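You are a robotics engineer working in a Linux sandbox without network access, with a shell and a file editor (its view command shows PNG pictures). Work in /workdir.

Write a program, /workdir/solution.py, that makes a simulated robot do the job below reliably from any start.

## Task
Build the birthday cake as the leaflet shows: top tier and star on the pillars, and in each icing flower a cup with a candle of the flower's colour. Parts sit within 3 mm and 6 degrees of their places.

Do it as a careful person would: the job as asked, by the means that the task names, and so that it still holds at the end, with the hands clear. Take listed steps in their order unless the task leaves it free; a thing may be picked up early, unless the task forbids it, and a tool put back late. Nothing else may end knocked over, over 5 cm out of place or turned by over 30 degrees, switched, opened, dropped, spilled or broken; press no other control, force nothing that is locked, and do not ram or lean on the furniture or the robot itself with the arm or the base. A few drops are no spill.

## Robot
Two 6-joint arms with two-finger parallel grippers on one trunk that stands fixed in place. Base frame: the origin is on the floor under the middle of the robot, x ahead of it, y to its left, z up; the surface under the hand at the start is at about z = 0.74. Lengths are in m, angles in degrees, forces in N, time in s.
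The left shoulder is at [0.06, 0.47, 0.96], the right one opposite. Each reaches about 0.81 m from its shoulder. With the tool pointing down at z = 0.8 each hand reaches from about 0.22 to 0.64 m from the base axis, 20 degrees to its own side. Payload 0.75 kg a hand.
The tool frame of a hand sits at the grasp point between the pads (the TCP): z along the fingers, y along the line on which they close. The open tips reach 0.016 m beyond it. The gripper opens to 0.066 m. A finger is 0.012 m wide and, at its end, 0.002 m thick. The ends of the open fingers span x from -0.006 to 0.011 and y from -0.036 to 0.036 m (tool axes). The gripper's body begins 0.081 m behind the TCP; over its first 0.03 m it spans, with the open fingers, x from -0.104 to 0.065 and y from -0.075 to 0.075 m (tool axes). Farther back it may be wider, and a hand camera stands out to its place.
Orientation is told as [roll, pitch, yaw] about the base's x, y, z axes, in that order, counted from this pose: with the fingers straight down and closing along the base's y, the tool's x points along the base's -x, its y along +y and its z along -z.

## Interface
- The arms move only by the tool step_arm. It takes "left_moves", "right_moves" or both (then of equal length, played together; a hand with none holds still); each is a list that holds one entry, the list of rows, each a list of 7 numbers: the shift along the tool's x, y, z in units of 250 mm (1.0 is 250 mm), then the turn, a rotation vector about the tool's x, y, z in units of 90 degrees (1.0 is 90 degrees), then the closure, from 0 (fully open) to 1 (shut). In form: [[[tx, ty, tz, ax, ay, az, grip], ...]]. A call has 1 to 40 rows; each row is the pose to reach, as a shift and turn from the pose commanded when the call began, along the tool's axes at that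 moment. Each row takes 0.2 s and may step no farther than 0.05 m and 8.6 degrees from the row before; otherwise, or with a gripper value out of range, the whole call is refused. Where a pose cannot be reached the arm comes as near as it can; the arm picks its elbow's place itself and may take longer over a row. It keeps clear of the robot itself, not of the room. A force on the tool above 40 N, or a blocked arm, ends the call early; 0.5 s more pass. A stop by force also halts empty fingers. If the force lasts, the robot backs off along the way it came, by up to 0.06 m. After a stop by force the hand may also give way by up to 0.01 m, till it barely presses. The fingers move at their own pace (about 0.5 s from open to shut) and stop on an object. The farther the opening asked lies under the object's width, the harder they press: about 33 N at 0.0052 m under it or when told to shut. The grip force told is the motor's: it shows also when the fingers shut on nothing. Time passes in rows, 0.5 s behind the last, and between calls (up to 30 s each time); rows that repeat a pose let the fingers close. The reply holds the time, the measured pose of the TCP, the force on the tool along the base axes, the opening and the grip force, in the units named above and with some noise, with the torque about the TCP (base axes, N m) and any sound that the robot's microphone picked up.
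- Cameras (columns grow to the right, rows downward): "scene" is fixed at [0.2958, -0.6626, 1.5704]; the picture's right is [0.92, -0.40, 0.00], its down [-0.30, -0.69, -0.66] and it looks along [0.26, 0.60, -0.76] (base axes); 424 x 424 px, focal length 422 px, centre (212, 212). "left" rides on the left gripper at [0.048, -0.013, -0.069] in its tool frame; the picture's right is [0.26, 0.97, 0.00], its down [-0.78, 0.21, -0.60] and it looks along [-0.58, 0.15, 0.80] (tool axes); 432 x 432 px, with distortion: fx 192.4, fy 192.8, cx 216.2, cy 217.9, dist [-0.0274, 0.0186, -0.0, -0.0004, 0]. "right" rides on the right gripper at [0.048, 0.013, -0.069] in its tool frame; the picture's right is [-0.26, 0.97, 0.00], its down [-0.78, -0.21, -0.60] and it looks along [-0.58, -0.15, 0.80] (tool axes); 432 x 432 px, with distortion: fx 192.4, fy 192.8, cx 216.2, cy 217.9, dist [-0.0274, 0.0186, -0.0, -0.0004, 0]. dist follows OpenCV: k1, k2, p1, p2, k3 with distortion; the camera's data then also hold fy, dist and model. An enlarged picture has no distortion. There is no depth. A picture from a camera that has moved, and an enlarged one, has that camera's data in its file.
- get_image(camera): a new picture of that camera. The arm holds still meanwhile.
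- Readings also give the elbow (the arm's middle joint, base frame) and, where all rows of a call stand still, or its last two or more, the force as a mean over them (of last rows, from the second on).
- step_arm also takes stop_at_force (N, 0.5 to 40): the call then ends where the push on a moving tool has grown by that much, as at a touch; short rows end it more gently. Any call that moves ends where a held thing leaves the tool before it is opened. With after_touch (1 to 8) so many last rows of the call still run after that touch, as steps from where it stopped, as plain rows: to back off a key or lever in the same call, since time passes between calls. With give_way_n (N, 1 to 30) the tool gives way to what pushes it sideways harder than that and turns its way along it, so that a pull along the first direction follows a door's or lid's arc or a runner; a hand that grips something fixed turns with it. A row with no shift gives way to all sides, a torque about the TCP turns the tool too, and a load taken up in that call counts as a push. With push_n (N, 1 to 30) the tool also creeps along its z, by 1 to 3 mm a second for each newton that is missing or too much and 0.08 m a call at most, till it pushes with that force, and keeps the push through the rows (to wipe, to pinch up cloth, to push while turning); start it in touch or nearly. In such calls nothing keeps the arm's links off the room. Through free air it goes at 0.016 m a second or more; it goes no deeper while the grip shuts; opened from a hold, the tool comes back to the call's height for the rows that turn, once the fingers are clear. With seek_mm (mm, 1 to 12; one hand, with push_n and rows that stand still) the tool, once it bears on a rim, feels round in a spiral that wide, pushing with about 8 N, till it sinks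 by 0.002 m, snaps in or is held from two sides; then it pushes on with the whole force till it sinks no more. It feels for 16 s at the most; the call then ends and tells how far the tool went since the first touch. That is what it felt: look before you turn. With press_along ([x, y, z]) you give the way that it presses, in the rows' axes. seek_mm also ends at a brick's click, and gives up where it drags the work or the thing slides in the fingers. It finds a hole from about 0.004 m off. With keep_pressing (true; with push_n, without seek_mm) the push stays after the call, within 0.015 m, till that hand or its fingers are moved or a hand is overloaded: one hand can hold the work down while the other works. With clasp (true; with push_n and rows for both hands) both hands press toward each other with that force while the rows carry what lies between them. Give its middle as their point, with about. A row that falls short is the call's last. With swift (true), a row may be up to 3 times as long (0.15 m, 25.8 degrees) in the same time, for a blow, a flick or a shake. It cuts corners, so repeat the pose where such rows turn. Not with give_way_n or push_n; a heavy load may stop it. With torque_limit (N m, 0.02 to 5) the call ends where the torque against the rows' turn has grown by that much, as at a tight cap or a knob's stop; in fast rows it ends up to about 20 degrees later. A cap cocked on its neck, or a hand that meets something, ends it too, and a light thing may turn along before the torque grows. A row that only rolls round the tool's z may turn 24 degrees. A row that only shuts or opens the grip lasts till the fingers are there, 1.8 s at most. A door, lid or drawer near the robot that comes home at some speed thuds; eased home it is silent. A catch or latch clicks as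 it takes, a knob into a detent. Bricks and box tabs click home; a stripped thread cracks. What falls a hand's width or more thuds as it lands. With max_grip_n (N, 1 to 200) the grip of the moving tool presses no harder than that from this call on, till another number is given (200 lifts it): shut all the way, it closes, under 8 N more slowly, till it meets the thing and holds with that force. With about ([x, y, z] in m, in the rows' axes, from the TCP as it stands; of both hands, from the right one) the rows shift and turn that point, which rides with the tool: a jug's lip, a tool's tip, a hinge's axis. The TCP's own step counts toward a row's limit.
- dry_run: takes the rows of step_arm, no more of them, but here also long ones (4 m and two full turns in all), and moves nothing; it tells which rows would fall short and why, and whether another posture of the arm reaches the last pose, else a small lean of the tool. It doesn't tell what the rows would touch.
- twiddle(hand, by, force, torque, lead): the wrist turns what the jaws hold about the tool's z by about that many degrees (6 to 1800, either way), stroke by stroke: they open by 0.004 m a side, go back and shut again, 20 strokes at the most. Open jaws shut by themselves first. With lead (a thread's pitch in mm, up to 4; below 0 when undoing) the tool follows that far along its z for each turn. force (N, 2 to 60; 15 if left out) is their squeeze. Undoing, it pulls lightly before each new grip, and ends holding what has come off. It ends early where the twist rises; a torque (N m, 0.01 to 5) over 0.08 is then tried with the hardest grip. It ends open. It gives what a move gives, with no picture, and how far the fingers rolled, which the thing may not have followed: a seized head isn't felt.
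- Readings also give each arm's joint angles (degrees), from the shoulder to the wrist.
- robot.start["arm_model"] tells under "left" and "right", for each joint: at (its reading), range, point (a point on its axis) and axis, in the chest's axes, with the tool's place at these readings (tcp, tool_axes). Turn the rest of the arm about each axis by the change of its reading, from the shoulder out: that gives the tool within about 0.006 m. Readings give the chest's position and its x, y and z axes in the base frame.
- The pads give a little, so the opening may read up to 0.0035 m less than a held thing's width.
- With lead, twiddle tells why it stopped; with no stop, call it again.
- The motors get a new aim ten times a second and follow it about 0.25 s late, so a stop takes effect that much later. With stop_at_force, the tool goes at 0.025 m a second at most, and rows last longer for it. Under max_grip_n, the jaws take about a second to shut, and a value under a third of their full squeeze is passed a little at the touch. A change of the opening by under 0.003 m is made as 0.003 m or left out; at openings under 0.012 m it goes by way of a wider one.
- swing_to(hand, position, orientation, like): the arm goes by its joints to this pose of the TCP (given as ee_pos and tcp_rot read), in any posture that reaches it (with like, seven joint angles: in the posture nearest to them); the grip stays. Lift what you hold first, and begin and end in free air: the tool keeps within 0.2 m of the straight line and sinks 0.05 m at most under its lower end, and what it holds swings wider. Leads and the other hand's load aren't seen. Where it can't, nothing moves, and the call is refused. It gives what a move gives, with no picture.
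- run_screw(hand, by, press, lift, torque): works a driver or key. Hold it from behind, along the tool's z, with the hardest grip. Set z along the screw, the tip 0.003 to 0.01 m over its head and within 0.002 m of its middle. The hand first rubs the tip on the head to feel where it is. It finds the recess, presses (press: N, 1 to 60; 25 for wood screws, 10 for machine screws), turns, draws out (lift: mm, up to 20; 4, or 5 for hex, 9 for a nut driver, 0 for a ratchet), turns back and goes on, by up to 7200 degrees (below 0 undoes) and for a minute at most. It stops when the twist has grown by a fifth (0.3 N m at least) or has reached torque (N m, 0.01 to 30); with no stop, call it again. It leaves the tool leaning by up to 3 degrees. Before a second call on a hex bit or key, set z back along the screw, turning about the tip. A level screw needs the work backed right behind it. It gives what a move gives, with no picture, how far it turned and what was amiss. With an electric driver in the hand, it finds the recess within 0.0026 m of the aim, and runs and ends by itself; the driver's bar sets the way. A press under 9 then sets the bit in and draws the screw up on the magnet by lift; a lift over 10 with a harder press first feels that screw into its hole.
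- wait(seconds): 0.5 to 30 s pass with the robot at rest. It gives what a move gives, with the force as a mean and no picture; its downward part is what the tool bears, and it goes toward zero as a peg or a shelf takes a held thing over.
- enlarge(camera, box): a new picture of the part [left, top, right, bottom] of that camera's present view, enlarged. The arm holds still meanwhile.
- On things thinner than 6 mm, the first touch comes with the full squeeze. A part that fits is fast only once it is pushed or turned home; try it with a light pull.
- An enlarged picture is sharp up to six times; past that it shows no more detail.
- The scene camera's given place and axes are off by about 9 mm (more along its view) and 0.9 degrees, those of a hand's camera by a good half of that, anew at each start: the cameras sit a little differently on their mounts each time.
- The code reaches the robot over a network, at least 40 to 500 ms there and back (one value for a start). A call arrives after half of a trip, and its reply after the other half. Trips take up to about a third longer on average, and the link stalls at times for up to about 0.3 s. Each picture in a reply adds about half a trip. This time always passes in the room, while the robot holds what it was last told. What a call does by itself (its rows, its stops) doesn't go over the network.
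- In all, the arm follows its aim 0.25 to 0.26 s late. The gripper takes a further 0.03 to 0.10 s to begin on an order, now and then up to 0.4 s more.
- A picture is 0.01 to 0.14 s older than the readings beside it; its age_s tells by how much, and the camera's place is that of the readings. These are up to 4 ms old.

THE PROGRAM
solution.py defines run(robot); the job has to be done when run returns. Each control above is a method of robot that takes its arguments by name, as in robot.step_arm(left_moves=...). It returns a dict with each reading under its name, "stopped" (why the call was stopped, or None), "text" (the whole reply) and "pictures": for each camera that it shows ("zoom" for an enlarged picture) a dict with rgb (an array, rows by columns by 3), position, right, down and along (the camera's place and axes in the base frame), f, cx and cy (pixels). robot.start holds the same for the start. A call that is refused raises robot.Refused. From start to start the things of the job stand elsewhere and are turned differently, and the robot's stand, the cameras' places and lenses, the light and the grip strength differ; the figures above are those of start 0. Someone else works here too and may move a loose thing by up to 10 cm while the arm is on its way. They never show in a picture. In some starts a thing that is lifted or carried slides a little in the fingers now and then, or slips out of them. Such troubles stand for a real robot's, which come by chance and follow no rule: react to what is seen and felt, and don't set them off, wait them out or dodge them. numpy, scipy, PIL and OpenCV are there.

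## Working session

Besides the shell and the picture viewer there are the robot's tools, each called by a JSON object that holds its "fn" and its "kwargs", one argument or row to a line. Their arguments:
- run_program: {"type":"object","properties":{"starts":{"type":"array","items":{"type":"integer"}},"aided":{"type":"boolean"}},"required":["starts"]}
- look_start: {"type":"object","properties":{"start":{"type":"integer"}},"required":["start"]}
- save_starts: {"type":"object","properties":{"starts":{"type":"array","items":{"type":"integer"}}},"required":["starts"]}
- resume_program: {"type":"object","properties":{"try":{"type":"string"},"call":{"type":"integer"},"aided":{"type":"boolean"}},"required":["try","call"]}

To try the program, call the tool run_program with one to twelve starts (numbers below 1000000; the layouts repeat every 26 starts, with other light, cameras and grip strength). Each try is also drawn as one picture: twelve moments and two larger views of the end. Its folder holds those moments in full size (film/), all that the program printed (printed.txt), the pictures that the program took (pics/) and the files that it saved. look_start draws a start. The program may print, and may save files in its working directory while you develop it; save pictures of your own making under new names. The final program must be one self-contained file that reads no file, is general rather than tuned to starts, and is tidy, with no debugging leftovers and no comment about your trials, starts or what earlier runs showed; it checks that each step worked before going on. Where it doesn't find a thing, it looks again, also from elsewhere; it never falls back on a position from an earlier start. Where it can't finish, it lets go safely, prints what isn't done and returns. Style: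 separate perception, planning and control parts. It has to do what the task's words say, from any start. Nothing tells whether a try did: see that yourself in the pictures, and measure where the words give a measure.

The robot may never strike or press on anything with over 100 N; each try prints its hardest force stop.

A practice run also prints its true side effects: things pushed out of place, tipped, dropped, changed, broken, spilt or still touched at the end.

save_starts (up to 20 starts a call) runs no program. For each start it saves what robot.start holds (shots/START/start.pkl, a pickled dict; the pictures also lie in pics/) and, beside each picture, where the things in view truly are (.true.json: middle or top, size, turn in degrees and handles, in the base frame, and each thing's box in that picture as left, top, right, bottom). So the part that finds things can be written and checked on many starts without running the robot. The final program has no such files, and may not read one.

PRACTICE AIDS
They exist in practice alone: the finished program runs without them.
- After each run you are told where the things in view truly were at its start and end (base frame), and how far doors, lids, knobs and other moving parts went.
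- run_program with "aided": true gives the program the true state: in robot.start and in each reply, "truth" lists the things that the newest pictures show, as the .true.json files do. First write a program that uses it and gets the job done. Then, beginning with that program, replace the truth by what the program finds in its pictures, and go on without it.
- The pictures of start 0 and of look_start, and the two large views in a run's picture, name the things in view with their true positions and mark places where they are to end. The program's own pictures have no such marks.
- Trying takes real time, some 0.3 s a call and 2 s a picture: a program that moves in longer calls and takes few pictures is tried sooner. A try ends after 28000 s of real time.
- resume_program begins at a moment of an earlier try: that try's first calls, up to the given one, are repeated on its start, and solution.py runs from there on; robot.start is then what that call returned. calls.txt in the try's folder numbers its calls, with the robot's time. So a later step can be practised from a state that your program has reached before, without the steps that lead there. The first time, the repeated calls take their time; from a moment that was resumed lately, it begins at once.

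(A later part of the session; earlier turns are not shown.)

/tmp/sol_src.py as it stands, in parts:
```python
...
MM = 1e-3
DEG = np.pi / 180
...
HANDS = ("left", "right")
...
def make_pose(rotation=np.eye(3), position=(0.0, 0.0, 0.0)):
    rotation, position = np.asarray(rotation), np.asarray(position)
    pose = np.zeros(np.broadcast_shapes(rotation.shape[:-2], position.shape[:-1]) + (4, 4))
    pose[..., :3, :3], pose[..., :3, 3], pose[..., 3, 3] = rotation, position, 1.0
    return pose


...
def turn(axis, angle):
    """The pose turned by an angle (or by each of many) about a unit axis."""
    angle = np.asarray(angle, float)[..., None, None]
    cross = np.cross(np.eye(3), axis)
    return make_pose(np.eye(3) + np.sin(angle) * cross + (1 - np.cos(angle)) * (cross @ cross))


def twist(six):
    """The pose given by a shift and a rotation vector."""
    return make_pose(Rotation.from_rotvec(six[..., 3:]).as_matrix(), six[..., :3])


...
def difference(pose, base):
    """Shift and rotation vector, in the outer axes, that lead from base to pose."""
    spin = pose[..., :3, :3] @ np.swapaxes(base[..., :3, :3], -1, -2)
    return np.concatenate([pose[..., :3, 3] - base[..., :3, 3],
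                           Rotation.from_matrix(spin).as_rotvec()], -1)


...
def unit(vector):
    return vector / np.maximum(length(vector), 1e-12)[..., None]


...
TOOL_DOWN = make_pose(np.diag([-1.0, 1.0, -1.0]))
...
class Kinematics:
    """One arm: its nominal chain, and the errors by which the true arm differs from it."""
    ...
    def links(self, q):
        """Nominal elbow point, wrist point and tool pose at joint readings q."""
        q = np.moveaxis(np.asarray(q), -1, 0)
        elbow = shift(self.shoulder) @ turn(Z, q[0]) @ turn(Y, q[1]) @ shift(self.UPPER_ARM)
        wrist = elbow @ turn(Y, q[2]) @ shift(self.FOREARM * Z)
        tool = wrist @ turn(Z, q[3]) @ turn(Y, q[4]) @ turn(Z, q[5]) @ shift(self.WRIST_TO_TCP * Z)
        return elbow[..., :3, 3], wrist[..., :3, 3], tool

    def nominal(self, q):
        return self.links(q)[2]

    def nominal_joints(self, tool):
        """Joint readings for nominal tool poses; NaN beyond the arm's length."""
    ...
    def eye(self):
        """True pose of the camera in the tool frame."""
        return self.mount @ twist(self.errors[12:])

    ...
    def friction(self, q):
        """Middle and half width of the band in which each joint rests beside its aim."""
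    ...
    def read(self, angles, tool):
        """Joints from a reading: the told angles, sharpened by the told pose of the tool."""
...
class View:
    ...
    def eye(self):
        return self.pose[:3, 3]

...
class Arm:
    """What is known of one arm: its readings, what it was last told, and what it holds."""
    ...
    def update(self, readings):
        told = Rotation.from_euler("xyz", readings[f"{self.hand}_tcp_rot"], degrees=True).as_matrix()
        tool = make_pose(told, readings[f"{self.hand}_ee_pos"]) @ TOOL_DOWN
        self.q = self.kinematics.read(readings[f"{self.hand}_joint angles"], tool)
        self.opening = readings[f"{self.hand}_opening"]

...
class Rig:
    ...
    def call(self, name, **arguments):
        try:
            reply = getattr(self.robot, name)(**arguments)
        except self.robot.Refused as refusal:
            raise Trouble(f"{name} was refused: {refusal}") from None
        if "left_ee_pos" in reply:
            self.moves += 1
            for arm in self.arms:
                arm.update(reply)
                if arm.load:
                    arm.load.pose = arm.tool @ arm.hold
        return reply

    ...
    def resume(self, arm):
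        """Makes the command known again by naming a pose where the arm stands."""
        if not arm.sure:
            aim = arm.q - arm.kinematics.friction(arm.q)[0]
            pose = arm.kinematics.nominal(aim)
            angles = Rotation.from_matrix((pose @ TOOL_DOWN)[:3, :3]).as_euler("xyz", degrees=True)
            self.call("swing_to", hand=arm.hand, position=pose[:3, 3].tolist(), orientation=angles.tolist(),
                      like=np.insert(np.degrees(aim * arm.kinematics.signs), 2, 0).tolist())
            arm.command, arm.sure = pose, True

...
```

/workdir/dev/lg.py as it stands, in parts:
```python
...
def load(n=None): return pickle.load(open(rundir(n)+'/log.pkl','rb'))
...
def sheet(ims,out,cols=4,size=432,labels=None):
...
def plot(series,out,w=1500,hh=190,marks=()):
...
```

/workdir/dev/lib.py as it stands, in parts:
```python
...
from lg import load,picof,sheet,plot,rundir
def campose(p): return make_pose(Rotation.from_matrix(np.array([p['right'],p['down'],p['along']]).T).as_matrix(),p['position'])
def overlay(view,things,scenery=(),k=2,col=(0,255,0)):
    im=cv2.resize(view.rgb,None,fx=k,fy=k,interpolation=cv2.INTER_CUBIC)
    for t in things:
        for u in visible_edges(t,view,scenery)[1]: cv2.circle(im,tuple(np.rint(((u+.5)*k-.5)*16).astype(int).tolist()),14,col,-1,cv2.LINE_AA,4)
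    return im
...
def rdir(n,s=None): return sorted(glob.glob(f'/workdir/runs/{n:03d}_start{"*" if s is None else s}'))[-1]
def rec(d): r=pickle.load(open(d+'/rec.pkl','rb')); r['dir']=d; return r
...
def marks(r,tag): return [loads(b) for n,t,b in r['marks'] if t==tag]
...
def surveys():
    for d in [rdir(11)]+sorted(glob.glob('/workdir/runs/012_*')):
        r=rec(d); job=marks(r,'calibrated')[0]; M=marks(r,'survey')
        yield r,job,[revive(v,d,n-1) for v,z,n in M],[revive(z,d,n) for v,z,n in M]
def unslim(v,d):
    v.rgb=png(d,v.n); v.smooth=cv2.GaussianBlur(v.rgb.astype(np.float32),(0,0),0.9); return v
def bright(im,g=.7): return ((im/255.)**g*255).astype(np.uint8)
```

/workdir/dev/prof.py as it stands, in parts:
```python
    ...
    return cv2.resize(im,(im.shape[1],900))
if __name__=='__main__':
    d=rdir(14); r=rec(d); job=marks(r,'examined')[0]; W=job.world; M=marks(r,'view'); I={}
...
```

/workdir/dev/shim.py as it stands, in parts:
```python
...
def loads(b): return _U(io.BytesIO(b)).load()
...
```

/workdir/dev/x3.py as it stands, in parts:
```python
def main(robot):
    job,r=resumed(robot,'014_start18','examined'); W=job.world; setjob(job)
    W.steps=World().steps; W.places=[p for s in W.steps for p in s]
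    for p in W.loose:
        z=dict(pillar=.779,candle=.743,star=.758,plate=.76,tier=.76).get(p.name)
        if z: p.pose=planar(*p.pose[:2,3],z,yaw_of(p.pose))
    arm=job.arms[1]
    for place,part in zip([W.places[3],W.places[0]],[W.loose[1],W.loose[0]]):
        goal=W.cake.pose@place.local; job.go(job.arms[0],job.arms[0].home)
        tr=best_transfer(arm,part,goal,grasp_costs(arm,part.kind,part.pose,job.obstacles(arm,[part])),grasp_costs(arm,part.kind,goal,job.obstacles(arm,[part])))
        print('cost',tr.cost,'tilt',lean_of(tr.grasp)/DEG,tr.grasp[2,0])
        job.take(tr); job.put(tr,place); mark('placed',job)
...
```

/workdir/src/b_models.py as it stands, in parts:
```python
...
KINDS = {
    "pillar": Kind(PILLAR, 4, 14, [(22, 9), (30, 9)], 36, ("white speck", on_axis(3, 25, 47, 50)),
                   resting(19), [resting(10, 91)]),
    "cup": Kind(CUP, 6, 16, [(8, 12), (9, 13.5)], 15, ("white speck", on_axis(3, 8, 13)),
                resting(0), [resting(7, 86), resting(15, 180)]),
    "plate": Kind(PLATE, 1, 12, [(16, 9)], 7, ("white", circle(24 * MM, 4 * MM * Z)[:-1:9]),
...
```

```bash
cd /workdir/dev; cat > t10.py <<'E'
from lib import *
def trace(r,arm,a,b):
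    K=arm.kinematics; cmd=arm.command.copy(); q=arm.q; out=[]
    for n,l in enumerate(r['log']):
        if 'reply' not in l or 'left_ee_pos' not in l['reply']: continue
        m=l['args'].get(arm.hand+'_moves'); a0=K.nominal_joints(cmd); q0=arm.q
        if m: cmd=cmd@twist(np.array(m[0][-1][:6])*np.repeat([.25,np.pi/2],3))
        arm.update(l['reply']); a1=K.nominal_joints(cmd)
        if a<=n+1<=b and (m or np.abs(arm.q-q0).max()>.03*DEG):
            f=lambda v:' '.join(f'{x:5.2f}' for x in v/DEG)
            print(f'{n+1:3d} {len(m[0]) if m else 0:2d} daim',f(a1-a0),'| dq',f(arm.q-q0),'| off',f(arm.q-a1), '' if n+1>a else str((arm.q/DEG).round())+str((np.array(K.friction(arm.q))/DEG).round(2).tolist()))
if __name__=='__main__':
    job=marks(rec(rdir(14)),'examined')[0]; r=rec(rdir(15))
    trace(r,job.arms[1],2,38)
E
python3 t10.py; cat ../runs/015_start18/calls.txt | sed -n '192,200p'
```

```text
  2  9 daim 24.68 68.14 -30.68  5.27 31.26  9.19 | dq 24.32 68.85 -31.51  5.19 31.32  8.91 | off -0.20  0.54 -0.03 -0.14  0.03 -0.24 [ 34.  54.  60.   5. 120.   9.][[0.0, 1.67, 0.28, 0.0, 0.03, 0.0], [0.15, 1.39, 0.55, 0.2, 0.3, 0.25]]
  4  4 daim -0.04  4.79 -0.21 -0.52 -5.00 -0.84 | dq  0.07  4.48 -0.18 -0.26 -4.83 -0.50 | off -0.09  0.22  0.00  0.12  0.20  0.10 
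  5  1 daim -0.08 -0.92  1.92 -0.11 -0.99 -0.17 | dq  0.01  0.03  1.76 -0.07 -1.12  0.01 | off -0.00  1.18 -0.16  0.16  0.08  0.29 
  6  1 daim -0.06  0.98 -1.65 -0.02  0.67  0.01 | dq  0.00  0.03 -0.62 -0.11  0.24 -0.01 | off  0.06  0.22  0.87  0.07 -0.35  0.27 
  7  1 daim  0.27  0.15 -0.34  0.24  0.17  0.28 | dq -0.02  0.07 -0.53  0.00  0.32 -0.01 | off -0.23  0.15  0.67 -0.17 -0.20 -0.02 
  8  1 daim  0.04 -0.42  1.16  0.01 -0.74 -0.03 | dq  0.08  0.12  0.13  0.02 -0.27  0.02 | off -0.19  0.68 -0.36 -0.15  0.27  0.02 
  9  2 daim  0.00  0.00  0.00  0.00  0.00  0.00 | dq  0.06 -0.02  0.13 -0.01 -0.13 -0.02 | off -0.14  0.67 -0.23 -0.16  0.14  0.01 
 10  9 daim  0.03 -7.69  0.37  0.33  5.07  0.87 | dq  0.17 -5.26  0.90  0.16  4.72  0.55 | off  0.00  3.10  0.30 -0.34 -0.21 -0.32 
 11  7 daim -1.67 -9.60 -2.36 25.20 -17.78 41.20 | dq -1.52 -9.83 -1.95 24.90 -17.38 40.95 | off  0.14  2.87  0.71 -0.63  0.19 -0.57 
 12  7 daim -1.55 12.12 -14.54 23.15 -24.32 39.55 | dq -1.41 10.00 -14.78 23.11 -24.26 39.73 | off  0.29  0.74  0.47 -0.67  0.25 -0.40 
 13  2 daim -0.02  2.44  4.14  1.09 -3.09 -5.16 | dq -0.05  2.62  2.59  1.00 -2.83 -4.29 | off  0.26  0.92 -1.08 -0.76  0.51  0.47 
 14  0 daim  0.00  0.00  0.00  0.00  0.00  0.00 | dq -0.02  0.18  0.07  0.03 -0.03  0.01 | off  0.24  1.11 -1.01 -0.73  0.47  0.49 
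 18  3 daim  0.02 -2.41  0.59  0.30 -0.60 -1.00 | dq -0.00  0.02  0.91  0.16 -0.63 -0.81 | off  0.21  3.53 -0.69 -0.87  0.45  0.67 
 19  1 daim  0.25 -0.05 -1.26 -0.32  0.55  1.27 | dq  0.00 -0.20 -0.68 -0.01  0.37  0.96 | off -0.04  3.39 -0.12 -0.56  0.27  0.37 
 20  1 daim  0.10 -0.04  1.56  0.39 -0.95 -1.24 | dq  0.04 -0.28  1.38  0.31 -0.92 -1.29 | off -0.10  3.15 -0.30 -0.64  0.31  0.32 
 21  1 daim  0.04 -0.11  0.05 -0.01 -0.00  0.07 | dq  0.03 -0.09  0.11  0.01 -0.05 -0.08 | off -0.12  3.17 -0.24 -0.62  0.26  0.17 
 22  1 daim  0.01 -0.06  0.01 -0.01  0.02  0.05 | dq  0.02 -0.04  0.03 -0.01 -0.01  0.01 | off -0.11  3.19 -0.23 -0.62  0.23  0.13 
 26  1 daim  0.02  0.15  0.23  0.10 -0.23 -0.31 | dq  0.02 -0.11  0.09  0.01 -0.12 -0.10 | off -0.11  2.93 -0.37 -0.71  0.34  0.35 
 27  1 daim  0.01 -0.05  0.43  0.10 -0.23 -0.32 | dq -0.00 -0.01  0.79  0.24 -0.40 -0.61 | off -0.13  2.97 -0.01 -0.56  0.17  0.06 
 28  1 daim -0.27  0.38 -1.26 -0.24  0.72  0.60 | dq -0.01 -0.02 -0.19  0.07  0.29  0.12 | off  0.13  2.57  1.06 -0.25 -0.26 -0.43 
 29  1 daim -0.04  0.85 -0.16  0.18 -0.37 -0.62 | dq -0.01 -0.06 -0.41 -0.01  0.02  0.05 | off  0.16  1.65  0.81 -0.44  0.12  0.25 
 30  1 daim -0.01 -0.58  1.87  0.34 -0.72 -1.13 | dq -0.00  0.02  0.88  0.19 -0.61 -1.17 | off  0.17  2.25 -0.18 -0.60  0.23  0.21 
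 31  1 daim -0.01  0.20  0.73  0.26 -0.52 -0.82 | dq -0.02 -0.04  0.54  0.23 -0.30 -0.68 | off  0.16  2.01 -0.36 -0.62  0.44  0.35 
 32  1 daim -0.03  0.51  0.91  0.41 -0.77 -1.26 | dq -0.02 -0.03  1.16  0.39 -0.92 -1.31 | off  0.16  1.47 -0.12 -0.64  0.28  0.30 
 33  1 daim  0.28  0.12  0.43  0.20 -0.53 -0.34 | dq -0.01  0.03  0.05  0.07 -0.25 -0.10 | off -0.13  1.38 -0.50 -0.76  0.56  0.54 
 34  1 daim  0.05  0.41  0.94  0.43 -0.78 -1.18 | dq  0.06  0.02  1.47  0.62 -1.22 -1.70 | off -0.11  0.99  0.02 -0.57  0.12  0.02 
 35  1 daim -0.16  0.41 -1.02 -0.21  0.46  0.45 | dq -0.02  0.02  0.07  0.11 -0.03 -0.11 | off  0.03  0.59  1.12 -0.24 -0.37 -0.54 
 36  1 daim -0.10  0.49 -0.32  0.04 -0.01 -0.21 | dq -0.00  0.10 -0.17 -0.00  0.03 -0.00 | off  0.13  0.20  1.26 -0.29 -0.33 -0.33 
 37  2 daim  0.00  0.00  0.00  0.00  0.00  0.00 | dq  0.00  0.01 -0.01 -0.00  0.01 -0.11 | off  0.13  0.22  1.25 -0.29 -0.31 -0.44 
 38  7 daim  0.10 -6.66 -1.71 -2.12  3.15  5.04 | dq -0.08 -3.70 -2.21 -1.96  3.48  5.19 | off -0.05  3.18  0.74 -0.14  0.02 -0.29 
192 378.6 s step_arm
193 378.9 s enlarge
194 380.7 s step_arm
195 381.8 s step_arm
196 382.9 s step_arm
197 384.0 s step_arm
198 385.0 s step_arm
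199 386.5 s step_arm
200 389.1 s step_arm
```

```bash
cd /workdir/dev; cat e4.py e5.py e6.py e7.py; ls ../runs/00[789]_start2 ../runs/010_start2
```

```text
def run(robot):
    g=Rig(robot)
    Q={}
    for h,p,R in (('right',[.5,-.08,.92],toolR(60,40)),('left',[.4,.25,.9],toolR(-30,0))):
        g.swing(h,p,R); Q[h]=ik(h,np.array(p),R)[0]
    def go(ds,tag):
        a={}
        for h in SIDE:
            p0,Ra=g.cmd[h]; rows=[]
            for d in ds:
                p,R=fk(h,Q[h]+np.radians(d)*np.array([1,1,-1,1,1,1])); rows.append([*map(float,Ra.T@(p-p0)/.25),*map(float,logr(Ra.T@R)/(np.pi/2)),0.])
            g.cmd[h]=(p,R); a[h+'_moves']=[rows]
        g.call('step_arm',(tag,ds[-1]),**a)
    d=0
    for st,n in ((.05,50),(.15,20),(.4,8),(1.,4)):
        for k in [1]*n+[-1]*int(n*1.4)+[1]*int(n*.4):
            d+=k*st; go([d],st)
    for i in range(8): go([d],'hold')
    for k in [1]*5+[-1]*5:
        go(list(d+k*np.arange(1,11)*.1),'ramp'); d+=k
    for i in range(8): go([d],'hold')
    g.save()
    h='right'; g.swing('left',[.3,.45,1.05],toolR(0,0))
    c=np.array([.392,-.1,.74]); u=np.array([np.cos(.6),np.sin(.6),0])
    g.swing(h,c-u*.135+[0,0,.15],toolR(34,30)); g.move(h,grip=1,hold=3)
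    g.move(h,c-u*.135+[0,0,.04],step=.02); r=g.move(h,c-u*.135+[0,0,.005],step=.002,stop_at_force=8); print(r['stopped'],r['right_ee_pos'],r['right_force'])
    g.pic(h,'push'); g.zoom('scene',[100,190,240,330],'push')
    z=g.pose(h)[0][2]
    g.save()
def run(robot):
    g=Rig(robot); h='left'
    p0=np.array([.45,.47,.92]); Ra=toolR(0,0); q0=ik(h,p0,Ra)[0]
    for mode in ('step','swing'):
      for nm,f in (('q6',lambda i:fk(h,q0+np.radians([0,0,0,0,0,.05*i]))),('y',lambda i:(p0+[0,.0002*i,0],Ra)),('q5',lambda i:fk(h,q0+np.radians([0,0,0,0,.05*i,0]))),('q4',lambda i:fk(h,q0+np.radians([0,0,0,.05*i,0,0])))):
        g.swing(h,p0+[0,0,.03],Ra); g.swing(h,p0,Ra)
        for i in range(1,31):
            if mode=='step': g.path(h,[f(i)],tag=(mode,nm))
            else: g.swing(h,*f(i),tag=(mode,nm))
    g.save()
def run(robot):
    g=Rig(robot)
    h='right'; g.swing('left',[.3,.45,1.05],toolR(0,0))
    c=np.array([.392,-.1,.74]); u=np.array([np.cos(.6),np.sin(.6),0])
    R=toolR(34,35); g.swing(h,c-u*.135+[0,0,.15],R); g.move(h,grip=1,hold=3)
    g.move(h,c-u*.135+[0,0,.05],step=.02)
    for i in range(40):
        if g.pose(h)[0][2]<.7605: break
        g.move(h,g.cmd[h][0]-[0,0,.0015])
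    g.zoom(h,[130,100,310,280],'push'); g.zoom('scene',[100,230,200,330],'push')
    for i in range(25):
        p=g.pose(h)[0]; r=g.move(h,g.cmd[h][0]+u*.002+[0,0,.5*(.7600-p[2])])
        print(i,round((p-c)@u*1000,1),round(p[2],4),round((g.cmd[h][0]-p)@u*1000,1),round(np.array(r['right_force'])@u,1),r['stopped'])
    g.zoom(h,[130,100,310,280],'push'); g.zoom('scene',[100,230,200,330],'push')
    g.move(h,g.cmd[h][0]-u*.03+[0,0,.1]); g.pic('scene')
    g.save()
def run(robot):
    g=Rig(robot)
    for k,(PR,PL) in enumerate([(([.52,-.05,.93],toolR(55,35)),([.5,.1,.93],toolR(-15,50,180))),(([.4,-.2,.92],toolR(30,0)),([.55,.25,.9],toolR(-40,40)))]):
        for h,(p,R) in (('right',PR),('left',PL)):
            g.swing(h,np.array(p)+[0,0,.04],R); g.move(h,p)
        def go(d,tag,n=1):
            a={}
            for h in SIDE:
                p0,Ra=g.cmd[h]; a[h+'_moves']=[[[*map(float,Ra.T@np.array(d)*(i+1)/n/.25),0,0,0,0.] for i in range(n)]]; g.cmd[h]=(p0+d,Ra)
            g.call('step_arm',tag,**a)
        for i in range(30): go([0,0,-.0005],(k,'a'))
        for i in range(15): go([0,0,-.001],(k,'b'))
        for i in range(10): go([0,0,-.002],(k,'c'))
        for i in range(10): go([0,0,-.002],(k,'d'),4)
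    g.save()
../runs/007_start2:
calls.txt
film
film.png
log.pkl
pics
printed.txt
solution.py

../runs/008_start2:
calls.txt
film
film.png
log.pkl
pics
printed.txt
solution.py

../runs/009_start2:
calls.txt
film
film.png
log.pkl
pics
printed.txt
solution.py

../runs/010_start2:
calls.txt
film
film.png
log.pkl
pics
printed.txt
solution.py
```

```bash
cd /workdir/dev; cat > t11.py <<'E'
from lib import *
import glob
def rot(l,h):
    s=l['reply']; return make_pose(Rotation.from_euler('xyz',s[h+'_tcp_rot'],degrees=True).as_matrix(),s[h+'_ee_pos'])@TOOL_DOWN
ser=[]
L=pickle.load(open('/workdir/runs/008_start2/log.pkl','rb')); K=Kinematics('left')
print(L[3].keys(), L[3].get('cmd'))
for mode in ('step','swing'):
    ys=[[] for _ in range(4)]
    for l in L:
        t=l['tag']
        if isinstance(t,tuple) and t[0]==mode:
            q=K.read(l['reply']['left_joint angles'],rot(l,'left'))/DEG
            for k,j in enumerate((0,3,4,5)): ys[k].append(q[j])
    if ys[0]: ser.append((mode+' q1 q4 q5 q6',[np.array(y)-y[0] for y in ys]))
L=pickle.load(open('/workdir/runs/007_start2/log.pkl','rb'))
R=[(l['tag'][1],K.read(l['reply']['left_joint angles'],rot(l,'left'))/DEG) for l in L if isinstance(l['tag'],tuple)]
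d=np.array([r[0] for r in R]); q=np.array([r[1] for r in R])*[1,1,-1,1,1,1]
for j in range(6): o=q[:,j]-d; ser.append((f'off q{j+1}',[o-np.median(o)]))
ser.append(('d',[d]))
plot(ser,'/workdir/pics/o.png',hh=150)
E
python3 t11.py
```

```text
dict_keys(['name', 'tag', 'args', 'reply', 'state', 'cmd', 'grip', 'dt']) {'left': (array([0.45, 0.47, 0.92]), array([[-1.   ,  0.002, -0.   ],
       [ 0.002,  1.   ,  0.   ],
       [ 0.   , -0.   , -1.   ]])), 'right': (array([ 0.261, -0.126,  1.1  ]), array([[-1.   , -0.002, -0.007],
       [-0.002,  1.   , -0.01 ],
       [ 0.007, -0.01 , -1.   ]]))}
```

View /workdir/pics/o.png

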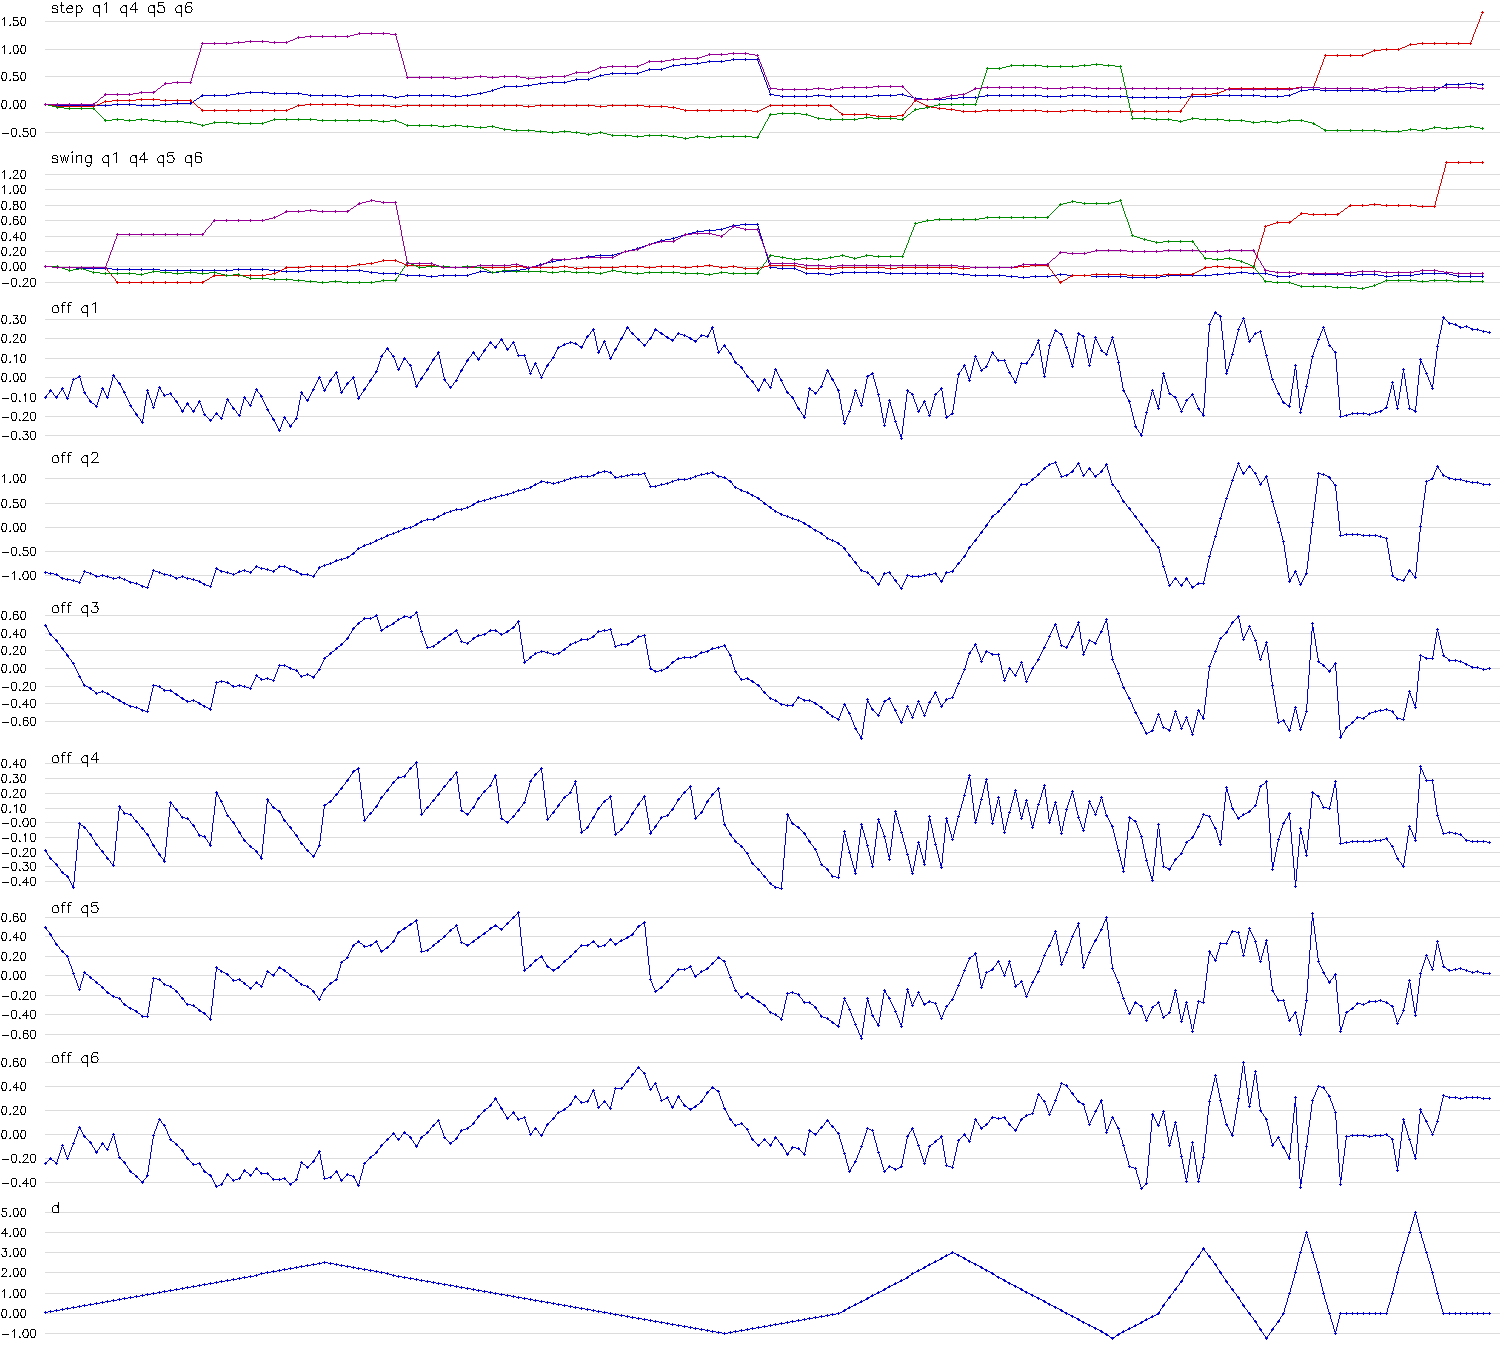

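```bash
cd /workdir/dev; cat > t12.py <<'E'
from lib import *
def rot(s,h): return make_pose(Rotation.from_euler('xyz',s[h+'_tcp_rot'],degrees=True).as_matrix(),s[h+'_ee_pos'])@TOOL_DOWN
def jac(K,q): a=K.nominal(q+np.vstack([np.zeros(6),np.eye(6)*1e-5])); return (difference(a[1:],a[0])/1e-5).T
def data(path,h):
    K=Kinematics(h); out=[]
    for l in pickle.load(open(path,'rb')):
        if isinstance(l['tag'],tuple) and 'left_ee_pos' in l['reply']:
            s=l['reply']; q=K.read(s[h+'_joint angles'],rot(s,h)); aim=K.nominal_joints(make_pose(l['cmd'][h][1],l['cmd'][h][0]))
            out.append((q/DEG,aim/DEG,jac(K,q).T@np.r_[s[h+'_force'],s[h+'_moment']]))
    return map(np.array,zip(*out))
if __name__=='__main__':
    q,aim,tau=data(f'/workdir/runs/{sys.argv[1]}_start2/log.pkl',sys.argv[2]); off=q-aim; ser=[]
    for j in range(6):
        k=np.polyfit(off[:,j],tau[:,j],1); print(j,k,np.std(tau[:,j]-np.polyval(k,off[:,j])))
        kp=[1.4,1.4,1.4,.35,.35,.35][j] if len(sys.argv)>3 else k[0]
        ser.append((f'off q{j+1} (blue), from torque (red), dq',[off[:,j],tau[:,j]/kp+np.median(off[:,j]-tau[:,j]/kp),np.clip(np.r_[0,np.diff(q[:,j])],-.6,.6)+np.median(off[:,j])]))
    plot(ser,'/workdir/pics/o.png',hh=200)
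E
python3 t12.py 007 left; python3 t12.py 010 right
```

```text
0 [0.826 0.026] 0.2444833869571622
1 [0.009 0.366] 0.823279866703353
2 [ 6.655 -1.748] 2.163412586379879
3 [ 0.652 -0.009] 0.15501496530698383
4 [-3.803 -0.141] 1.488847197194318
5 [ 0.121 -0.003] 0.04427001146208431
0 [1.868 0.12 ] 0.29642240623869853
1 [-0.711 -2.176] 0.674819785836573
2 [ 0.35  -1.756] 1.0522287004198938
3 [-0.201  0.042] 0.0954108105108872
4 [-0.078 -0.17 ] 0.5821242602798931
5 [-0.076 -0.027] 0.025059825750143233
```

View /workdir/pics/o.png

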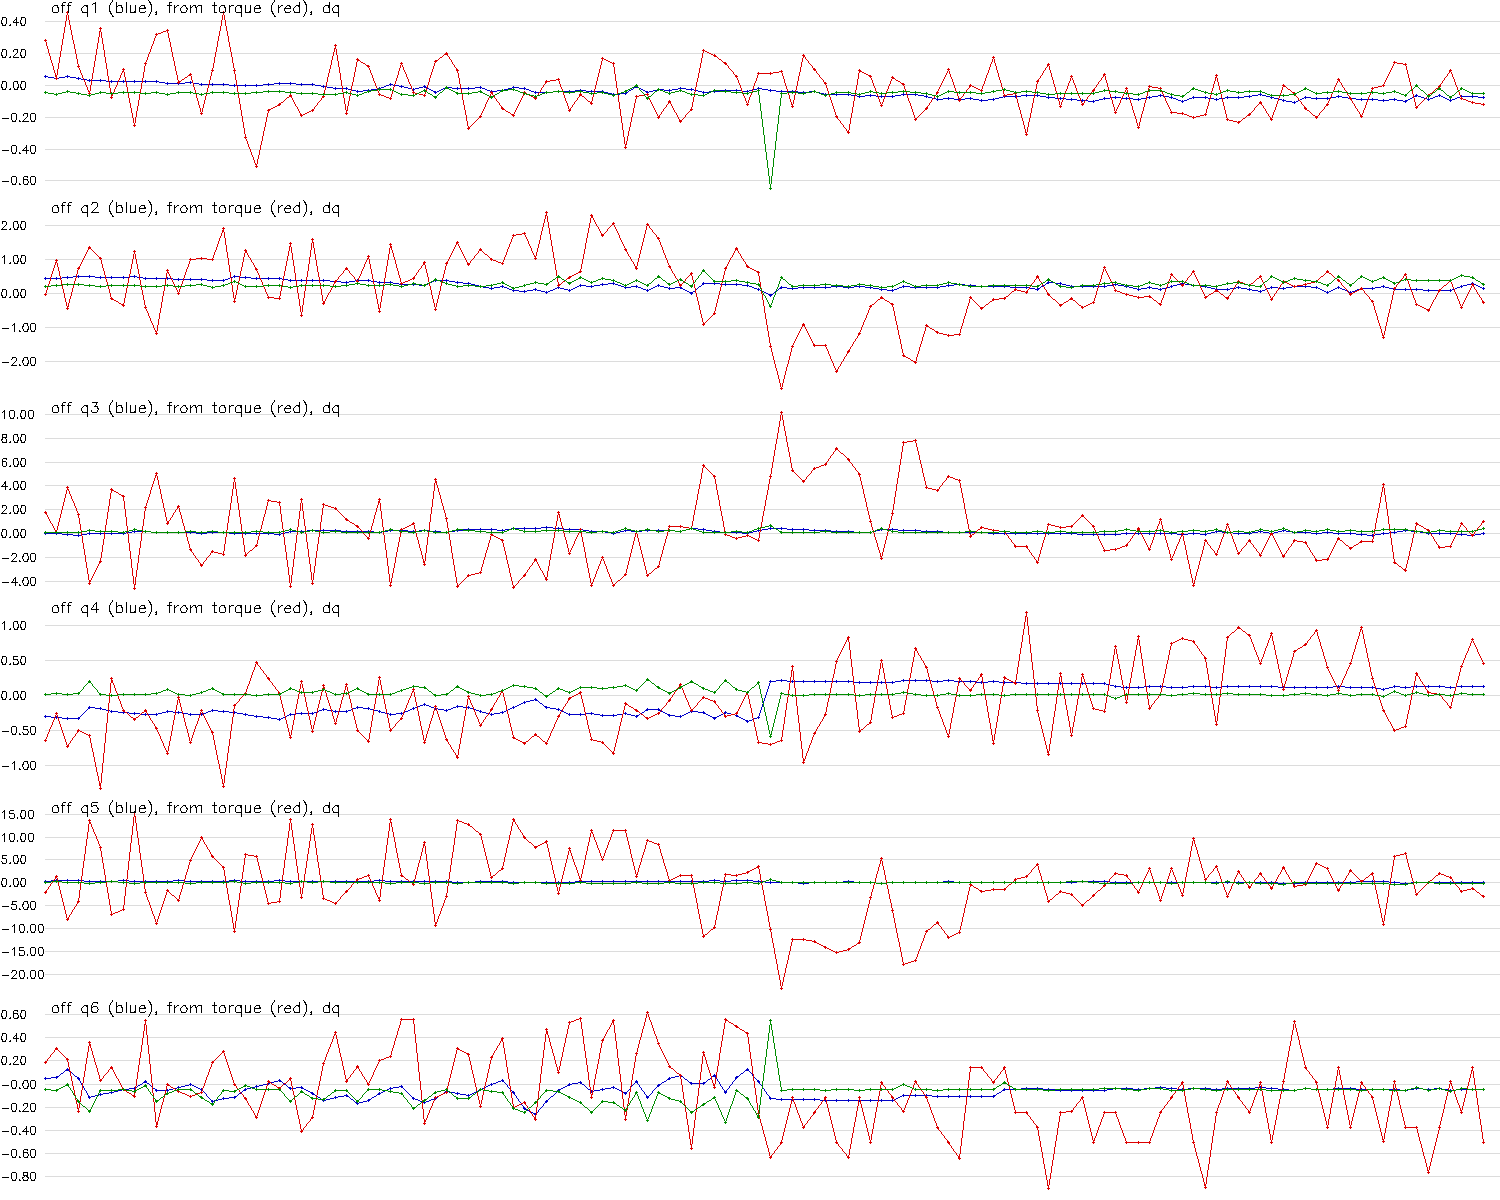

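```bash
cd /workdir/dev; cat > t13.py <<'E'
from t12 import *
ser=[]
for h in ('right','left'):
    K=Kinematics(h); q,aim,tau=data('/workdir/runs/010_start2/log.pkl',h)
    d=difference(K.nominal(q*DEG),K.nominal(aim*DEG)); d[:65]-=np.median(d[:65],0); d[65:]-=np.median(d[65:],0)
    ser+=[(h+' xyz mm',list(d[:,:3].T/MM)),(h+' rot deg',list(d[:,3:].T/DEG)),(h+' off q2 q3 q5',list((q-aim)[:,[1,2,4]].T))]
    print(q[[0,64,65,129]].round(1))
plot(ser,'/workdir/pics/o.png',hh=200,marks=(30,45,55,65,95,110,120))
E
python3 t13.py
```

```text
[[ 39.7  35.7  69.7  12.9  42.1 -22.6]
 [ 39.6  40.5  74.8  16.3  32.5 -26.9]
 [ 38.4  18.8  92.1   0.2  69.4   8.3]
 [ 38.4  24.8  97.2   0.1  58.3   8.4]]
[[-48.5  25.2  94.8  59.9  29.5 100.3]
 [-48.6  32.5  97.9  78.8  25.7  79.2]
 [-19.5  21.4 102.3 -36.   22.6  50. ]
 [-19.4  29.8 104.4 -58.6  15.4  73.7]]
```

View /workdir/pics/o.png

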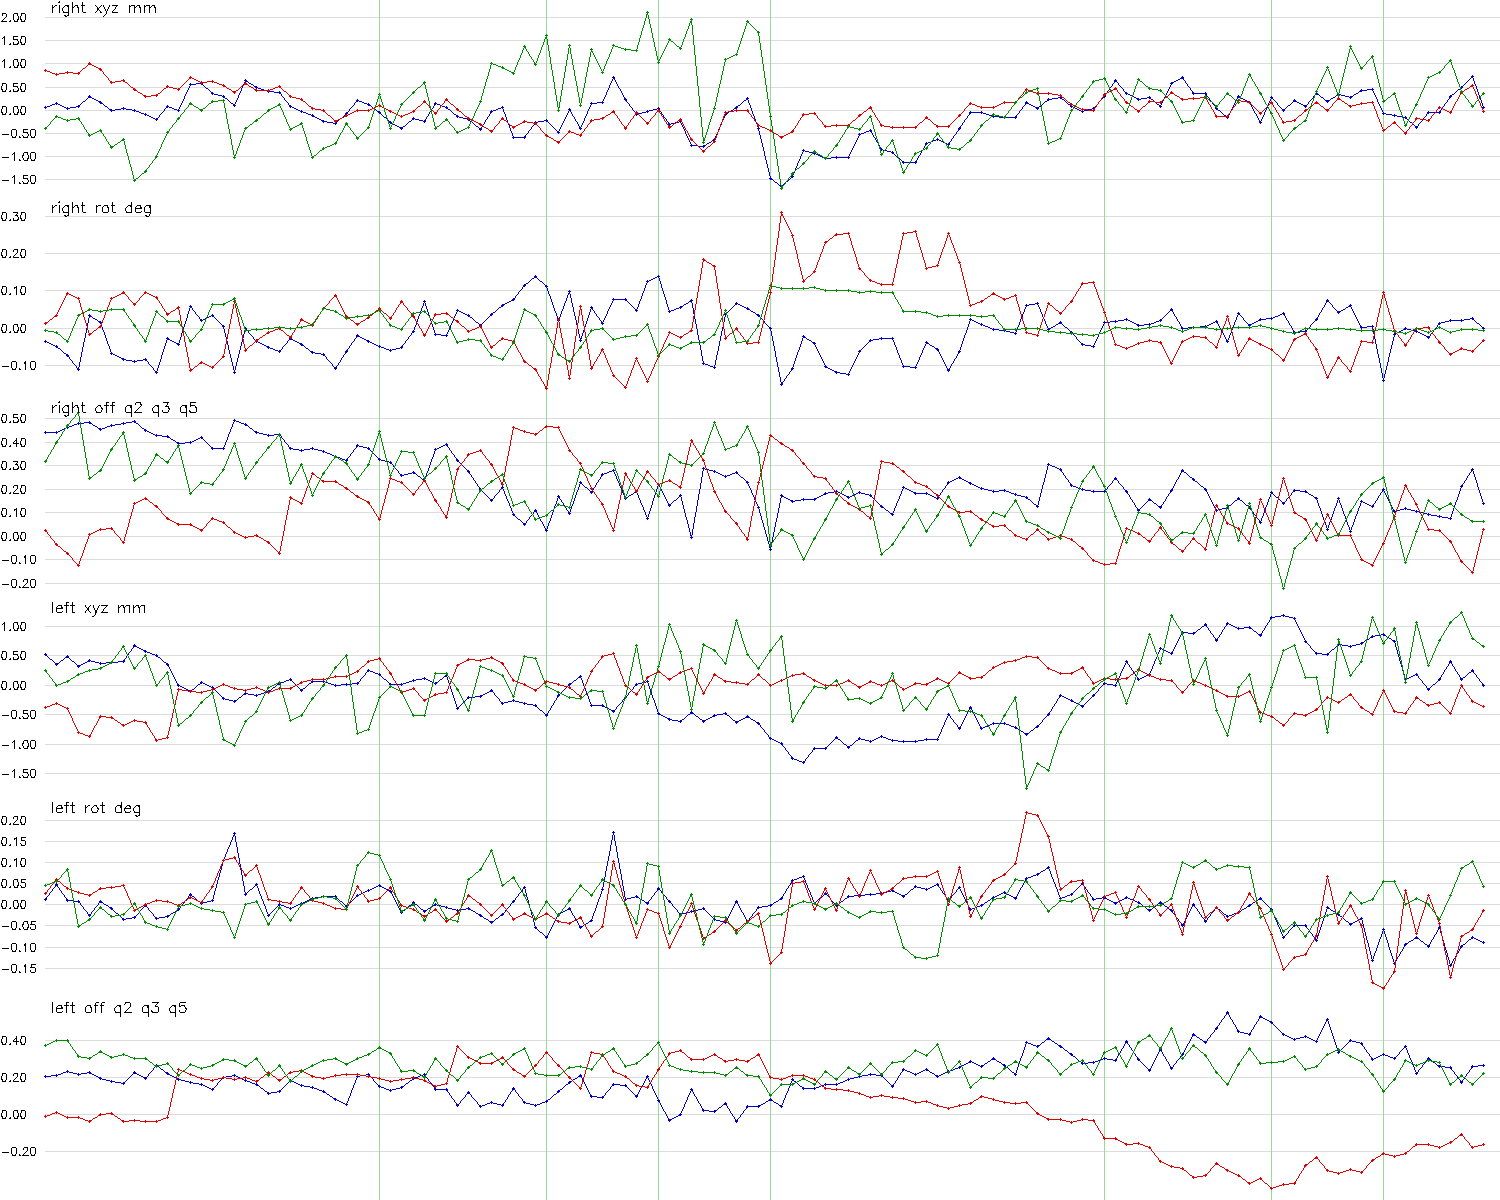

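```bash
cd /workdir/dev; cat > fr.py <<'E'
from lib import *
def moves(r,arms):
    cmd=[a.command.copy() for a in arms]; out=[]
    for l in r['log']:
        if 'reply' not in l or 'left_ee_pos' not in l['reply']: continue
        for i,a in enumerate(arms):
            K=a.kinematics; m=l['args'].get(a.hand+'_moves'); q0=a.q
            if l['name']=='swing_to' and l['args']['hand']==a.hand: cmd[i]=make_pose(Rotation.from_euler('xyz',l['args']['orientation'],degrees=True).as_matrix(),l['args']['position'])@TOOL_DOWN
            a.update(l['reply'])
            if m:
                P=cmd[i]@twist(np.array(m[0])[:,:6]*np.repeat([.25,np.pi/2],3)); A=K.nominal_joints(np.concatenate([cmd[i][None],P])); cmd[i]=P[-1]
                if len(m[0])>1: out.append(np.r_[a.q,a.q-A[-1],a.q-q0,A[-1]-A[-2],i])
    return np.array(out)
def levers(K,q):
    e,w,T=K.links(q); R1=turn(Z,q[:,0]); y1=R1[:,:3,1]; fore=unit(w-e); y5=(turn(Z,q[:,0])@turn(Y,q[:,1]+q[:,2])@turn(Z,q[:,3]))[:,:3,1]
    axes=[Z+0*y1,y1,y1,fore,y5,T[:,:3,2]]; vec=[e-K.shoulder,w-e,T[:,:3,2],T[:,:3,0]]
    return np.array([[ (np.cross(v,-Z)*a).sum(1) for v in vec] for a in axes])
if __name__=='__main__':
    D=[]
    for d in [rdir(11)]+sorted(glob.glob('/workdir/runs/012_*')): r=rec(d); D.append(moves(r,[Arm(h,r['start']) for h in HANDS]))
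    run=np.concatenate([[i]*len(d) for i,d in enumerate(D)]); D=np.vstack(D); K=Kinematics('left'); q=D[:,:6]; Lv=levers(K,q); print(len(D))
    for j,use in enumerate([[],[0,1,2,3],[1,2,3],[2,3],[2,3],[3]]):
        ok=(np.abs(D[:,12+j])>1.5*DEG); F=Lv[j][use][:,ok].T; off=D[ok,6+j]/DEG; s=np.sign(D[ok,12+j]); v=D[ok,18+j]/DEG
        f=lambda x:x[0]+F@x[4:]-s*(x[1]+x[2]*np.abs(F@x[4:]))+x[3]*v-off
        x=least_squares(f,np.r_[0,.2,.5,0,[.3]*len(use)],loss='soft_l1',f_scale=.15).x; res=f(x)
        print(j,ok.sum(),'c,half,k,vel',x[:4].round(3),'g',x[4:].round(3),'rms',res.std().round(3),'per run/arm half',np.array([[np.mean((res*s)[(run[ok]==i)&(D[ok,24]==a)]) for a in (0,1)] for i in range(6)]).ravel().round(2))
        print('      per run mid',np.array([[np.mean((res)[(run[ok]==i)&(D[ok,24]==a)]) for a in (0,1)] for i in range(6)]).ravel().round(2))
E
python3 fr.py
```

```text
254
0 221 c,half,k,vel [ 0.003  0.127  0.508 -0.034] g [] rms 0.177 per run/arm half [-0.02  0.11 -0.04  0.01  0.03 -0.02  0.04  0.03 -0.02 -0.03 -0.   -0.02]
      per run mid [-0.06  0.01 -0.06 -0.01  0.    0.05 -0.04 -0.05 -0.11  0.09  0.03  0.  ]
1 224 c,half,k,vel [ 0.69   0.683  0.613 -0.051] g [ 3.615  0.032  0.146 -0.032] rms 0.333 per run/arm half [ 0.03 -0.25 -0.01 -0.04  0.04  0.09 -0.04  0.03  0.02 -0.07 -0.03  0.  ]
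      per run mid [ 0.   -0.17 -0.03  0.   -0.03  0.02  0.04  0.02 -0.07 -0.03  0.03  0.02]
2 225 c,half,k,vel [-0.028  0.288  0.194 -0.067] g [1.4   0.058 0.07 ] rms 0.62 per run/arm half [ 0.   -0.41  0.06 -0.01  0.01 -0.   -0.   -0.04 -0.01 -0.09 -0.11  0.05]
      per run mid [-0.02  0.47  0.08 -0.07  0.03 -0.09 -0.06 -0.02  0.19  0.05 -0.12 -0.04]
3 221 c,half,k,vel [-0.019  0.145  0.092 -0.055] g [ 0.422 -0.117] rms 0.217 per run/arm half [-0.01 -0.02  0.09 -0.05  0.02  0.02 -0.01  0.01  0.01 -0.15  0.01  0.06]
      per run mid [-0.01  0.05  0.07 -0.03  0.04 -0.05  0.02  0.01  0.05 -0.03 -0.07 -0.05]
4 228 c,half,k,vel [-0.022  0.213 -0.265 -0.055] g [ 0.197 -0.079] rms 0.312 per run/arm half [ 0.14 -0.21 -0.06 -0.09  0.   -0.    0.01 -0.1   0.12 -0.05 -0.01  0.01]
      per run mid [ 0.   -0.24 -0.03  0.04 -0.05  0.06 -0.01  0.04 -0.15  0.    0.04  0.04]
5 233 c,half,k,vel [-0.009  0.012  2.681 -0.044] g [-0.057] rms 0.31 per run/arm half [-0.03  0.14  0.05  0.05  0.06  0.07 -0.07  0.08  0.01 -0.02 -0.12  0.01]
      per run mid [-0.15  0.08 -0.08  0.05 -0.01  0.1   0.01  0.02 -0.15  0.08  0.1   0.02]
```

```bash
cd /workdir/dev; cat > show.py <<'E'
from lib import *
# show.py run [start] first count [cols size]
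a=sys.argv[1].split(':'); d=rdir(int(a[0]),a[1] if len(a)>1 else None); r=rec(d); M=[(n,loads(b)) for n,t,b in r['marks'] if t=='view']
sel=[i for s in sys.argv[2].split(',') for i in (range(*map(int,s.split('-'))) if '-' in s else [int(s)])] if sys.argv[2][0]!='c' else [i for i,(n,_) in enumerate(M) if int(sys.argv[2][1:].split('-')[0])<=n<=int(sys.argv[2].split('-')[-1].lstrip('c'))]
ims=[];lab=[]
F=_f=sorted(glob.glob(d+'/pics/*.png'))
for i in sel:
    if i>=len(M): break
    n,(tag,v,things)=M[i]; unslim(v,d); v.rgb=bright(v.rgb,.8)
    ims.append(overlay(v,[t for t in things if t.name in KINDS or t.name=='cake'],things)); lab.append(f'{i} call {n} {tag}')
sheet(ims,'/workdir/pics/o.png',int(sys.argv[3]) if len(sys.argv)>3 else 3,int(sys.argv[4]) if len(sys.argv)>4 else 500,lab)
E
ls ../runs/015_start18/pics | head; python3 show.py 15 0-4,7-9
```

```text
232_zoom.json
232_zoom.png
245_zoom.json
245_zoom.png
246_zoom.json
246_zoom.png
247_zoom.json
247_zoom.png
253_zoom.json
253_zoom.png
```

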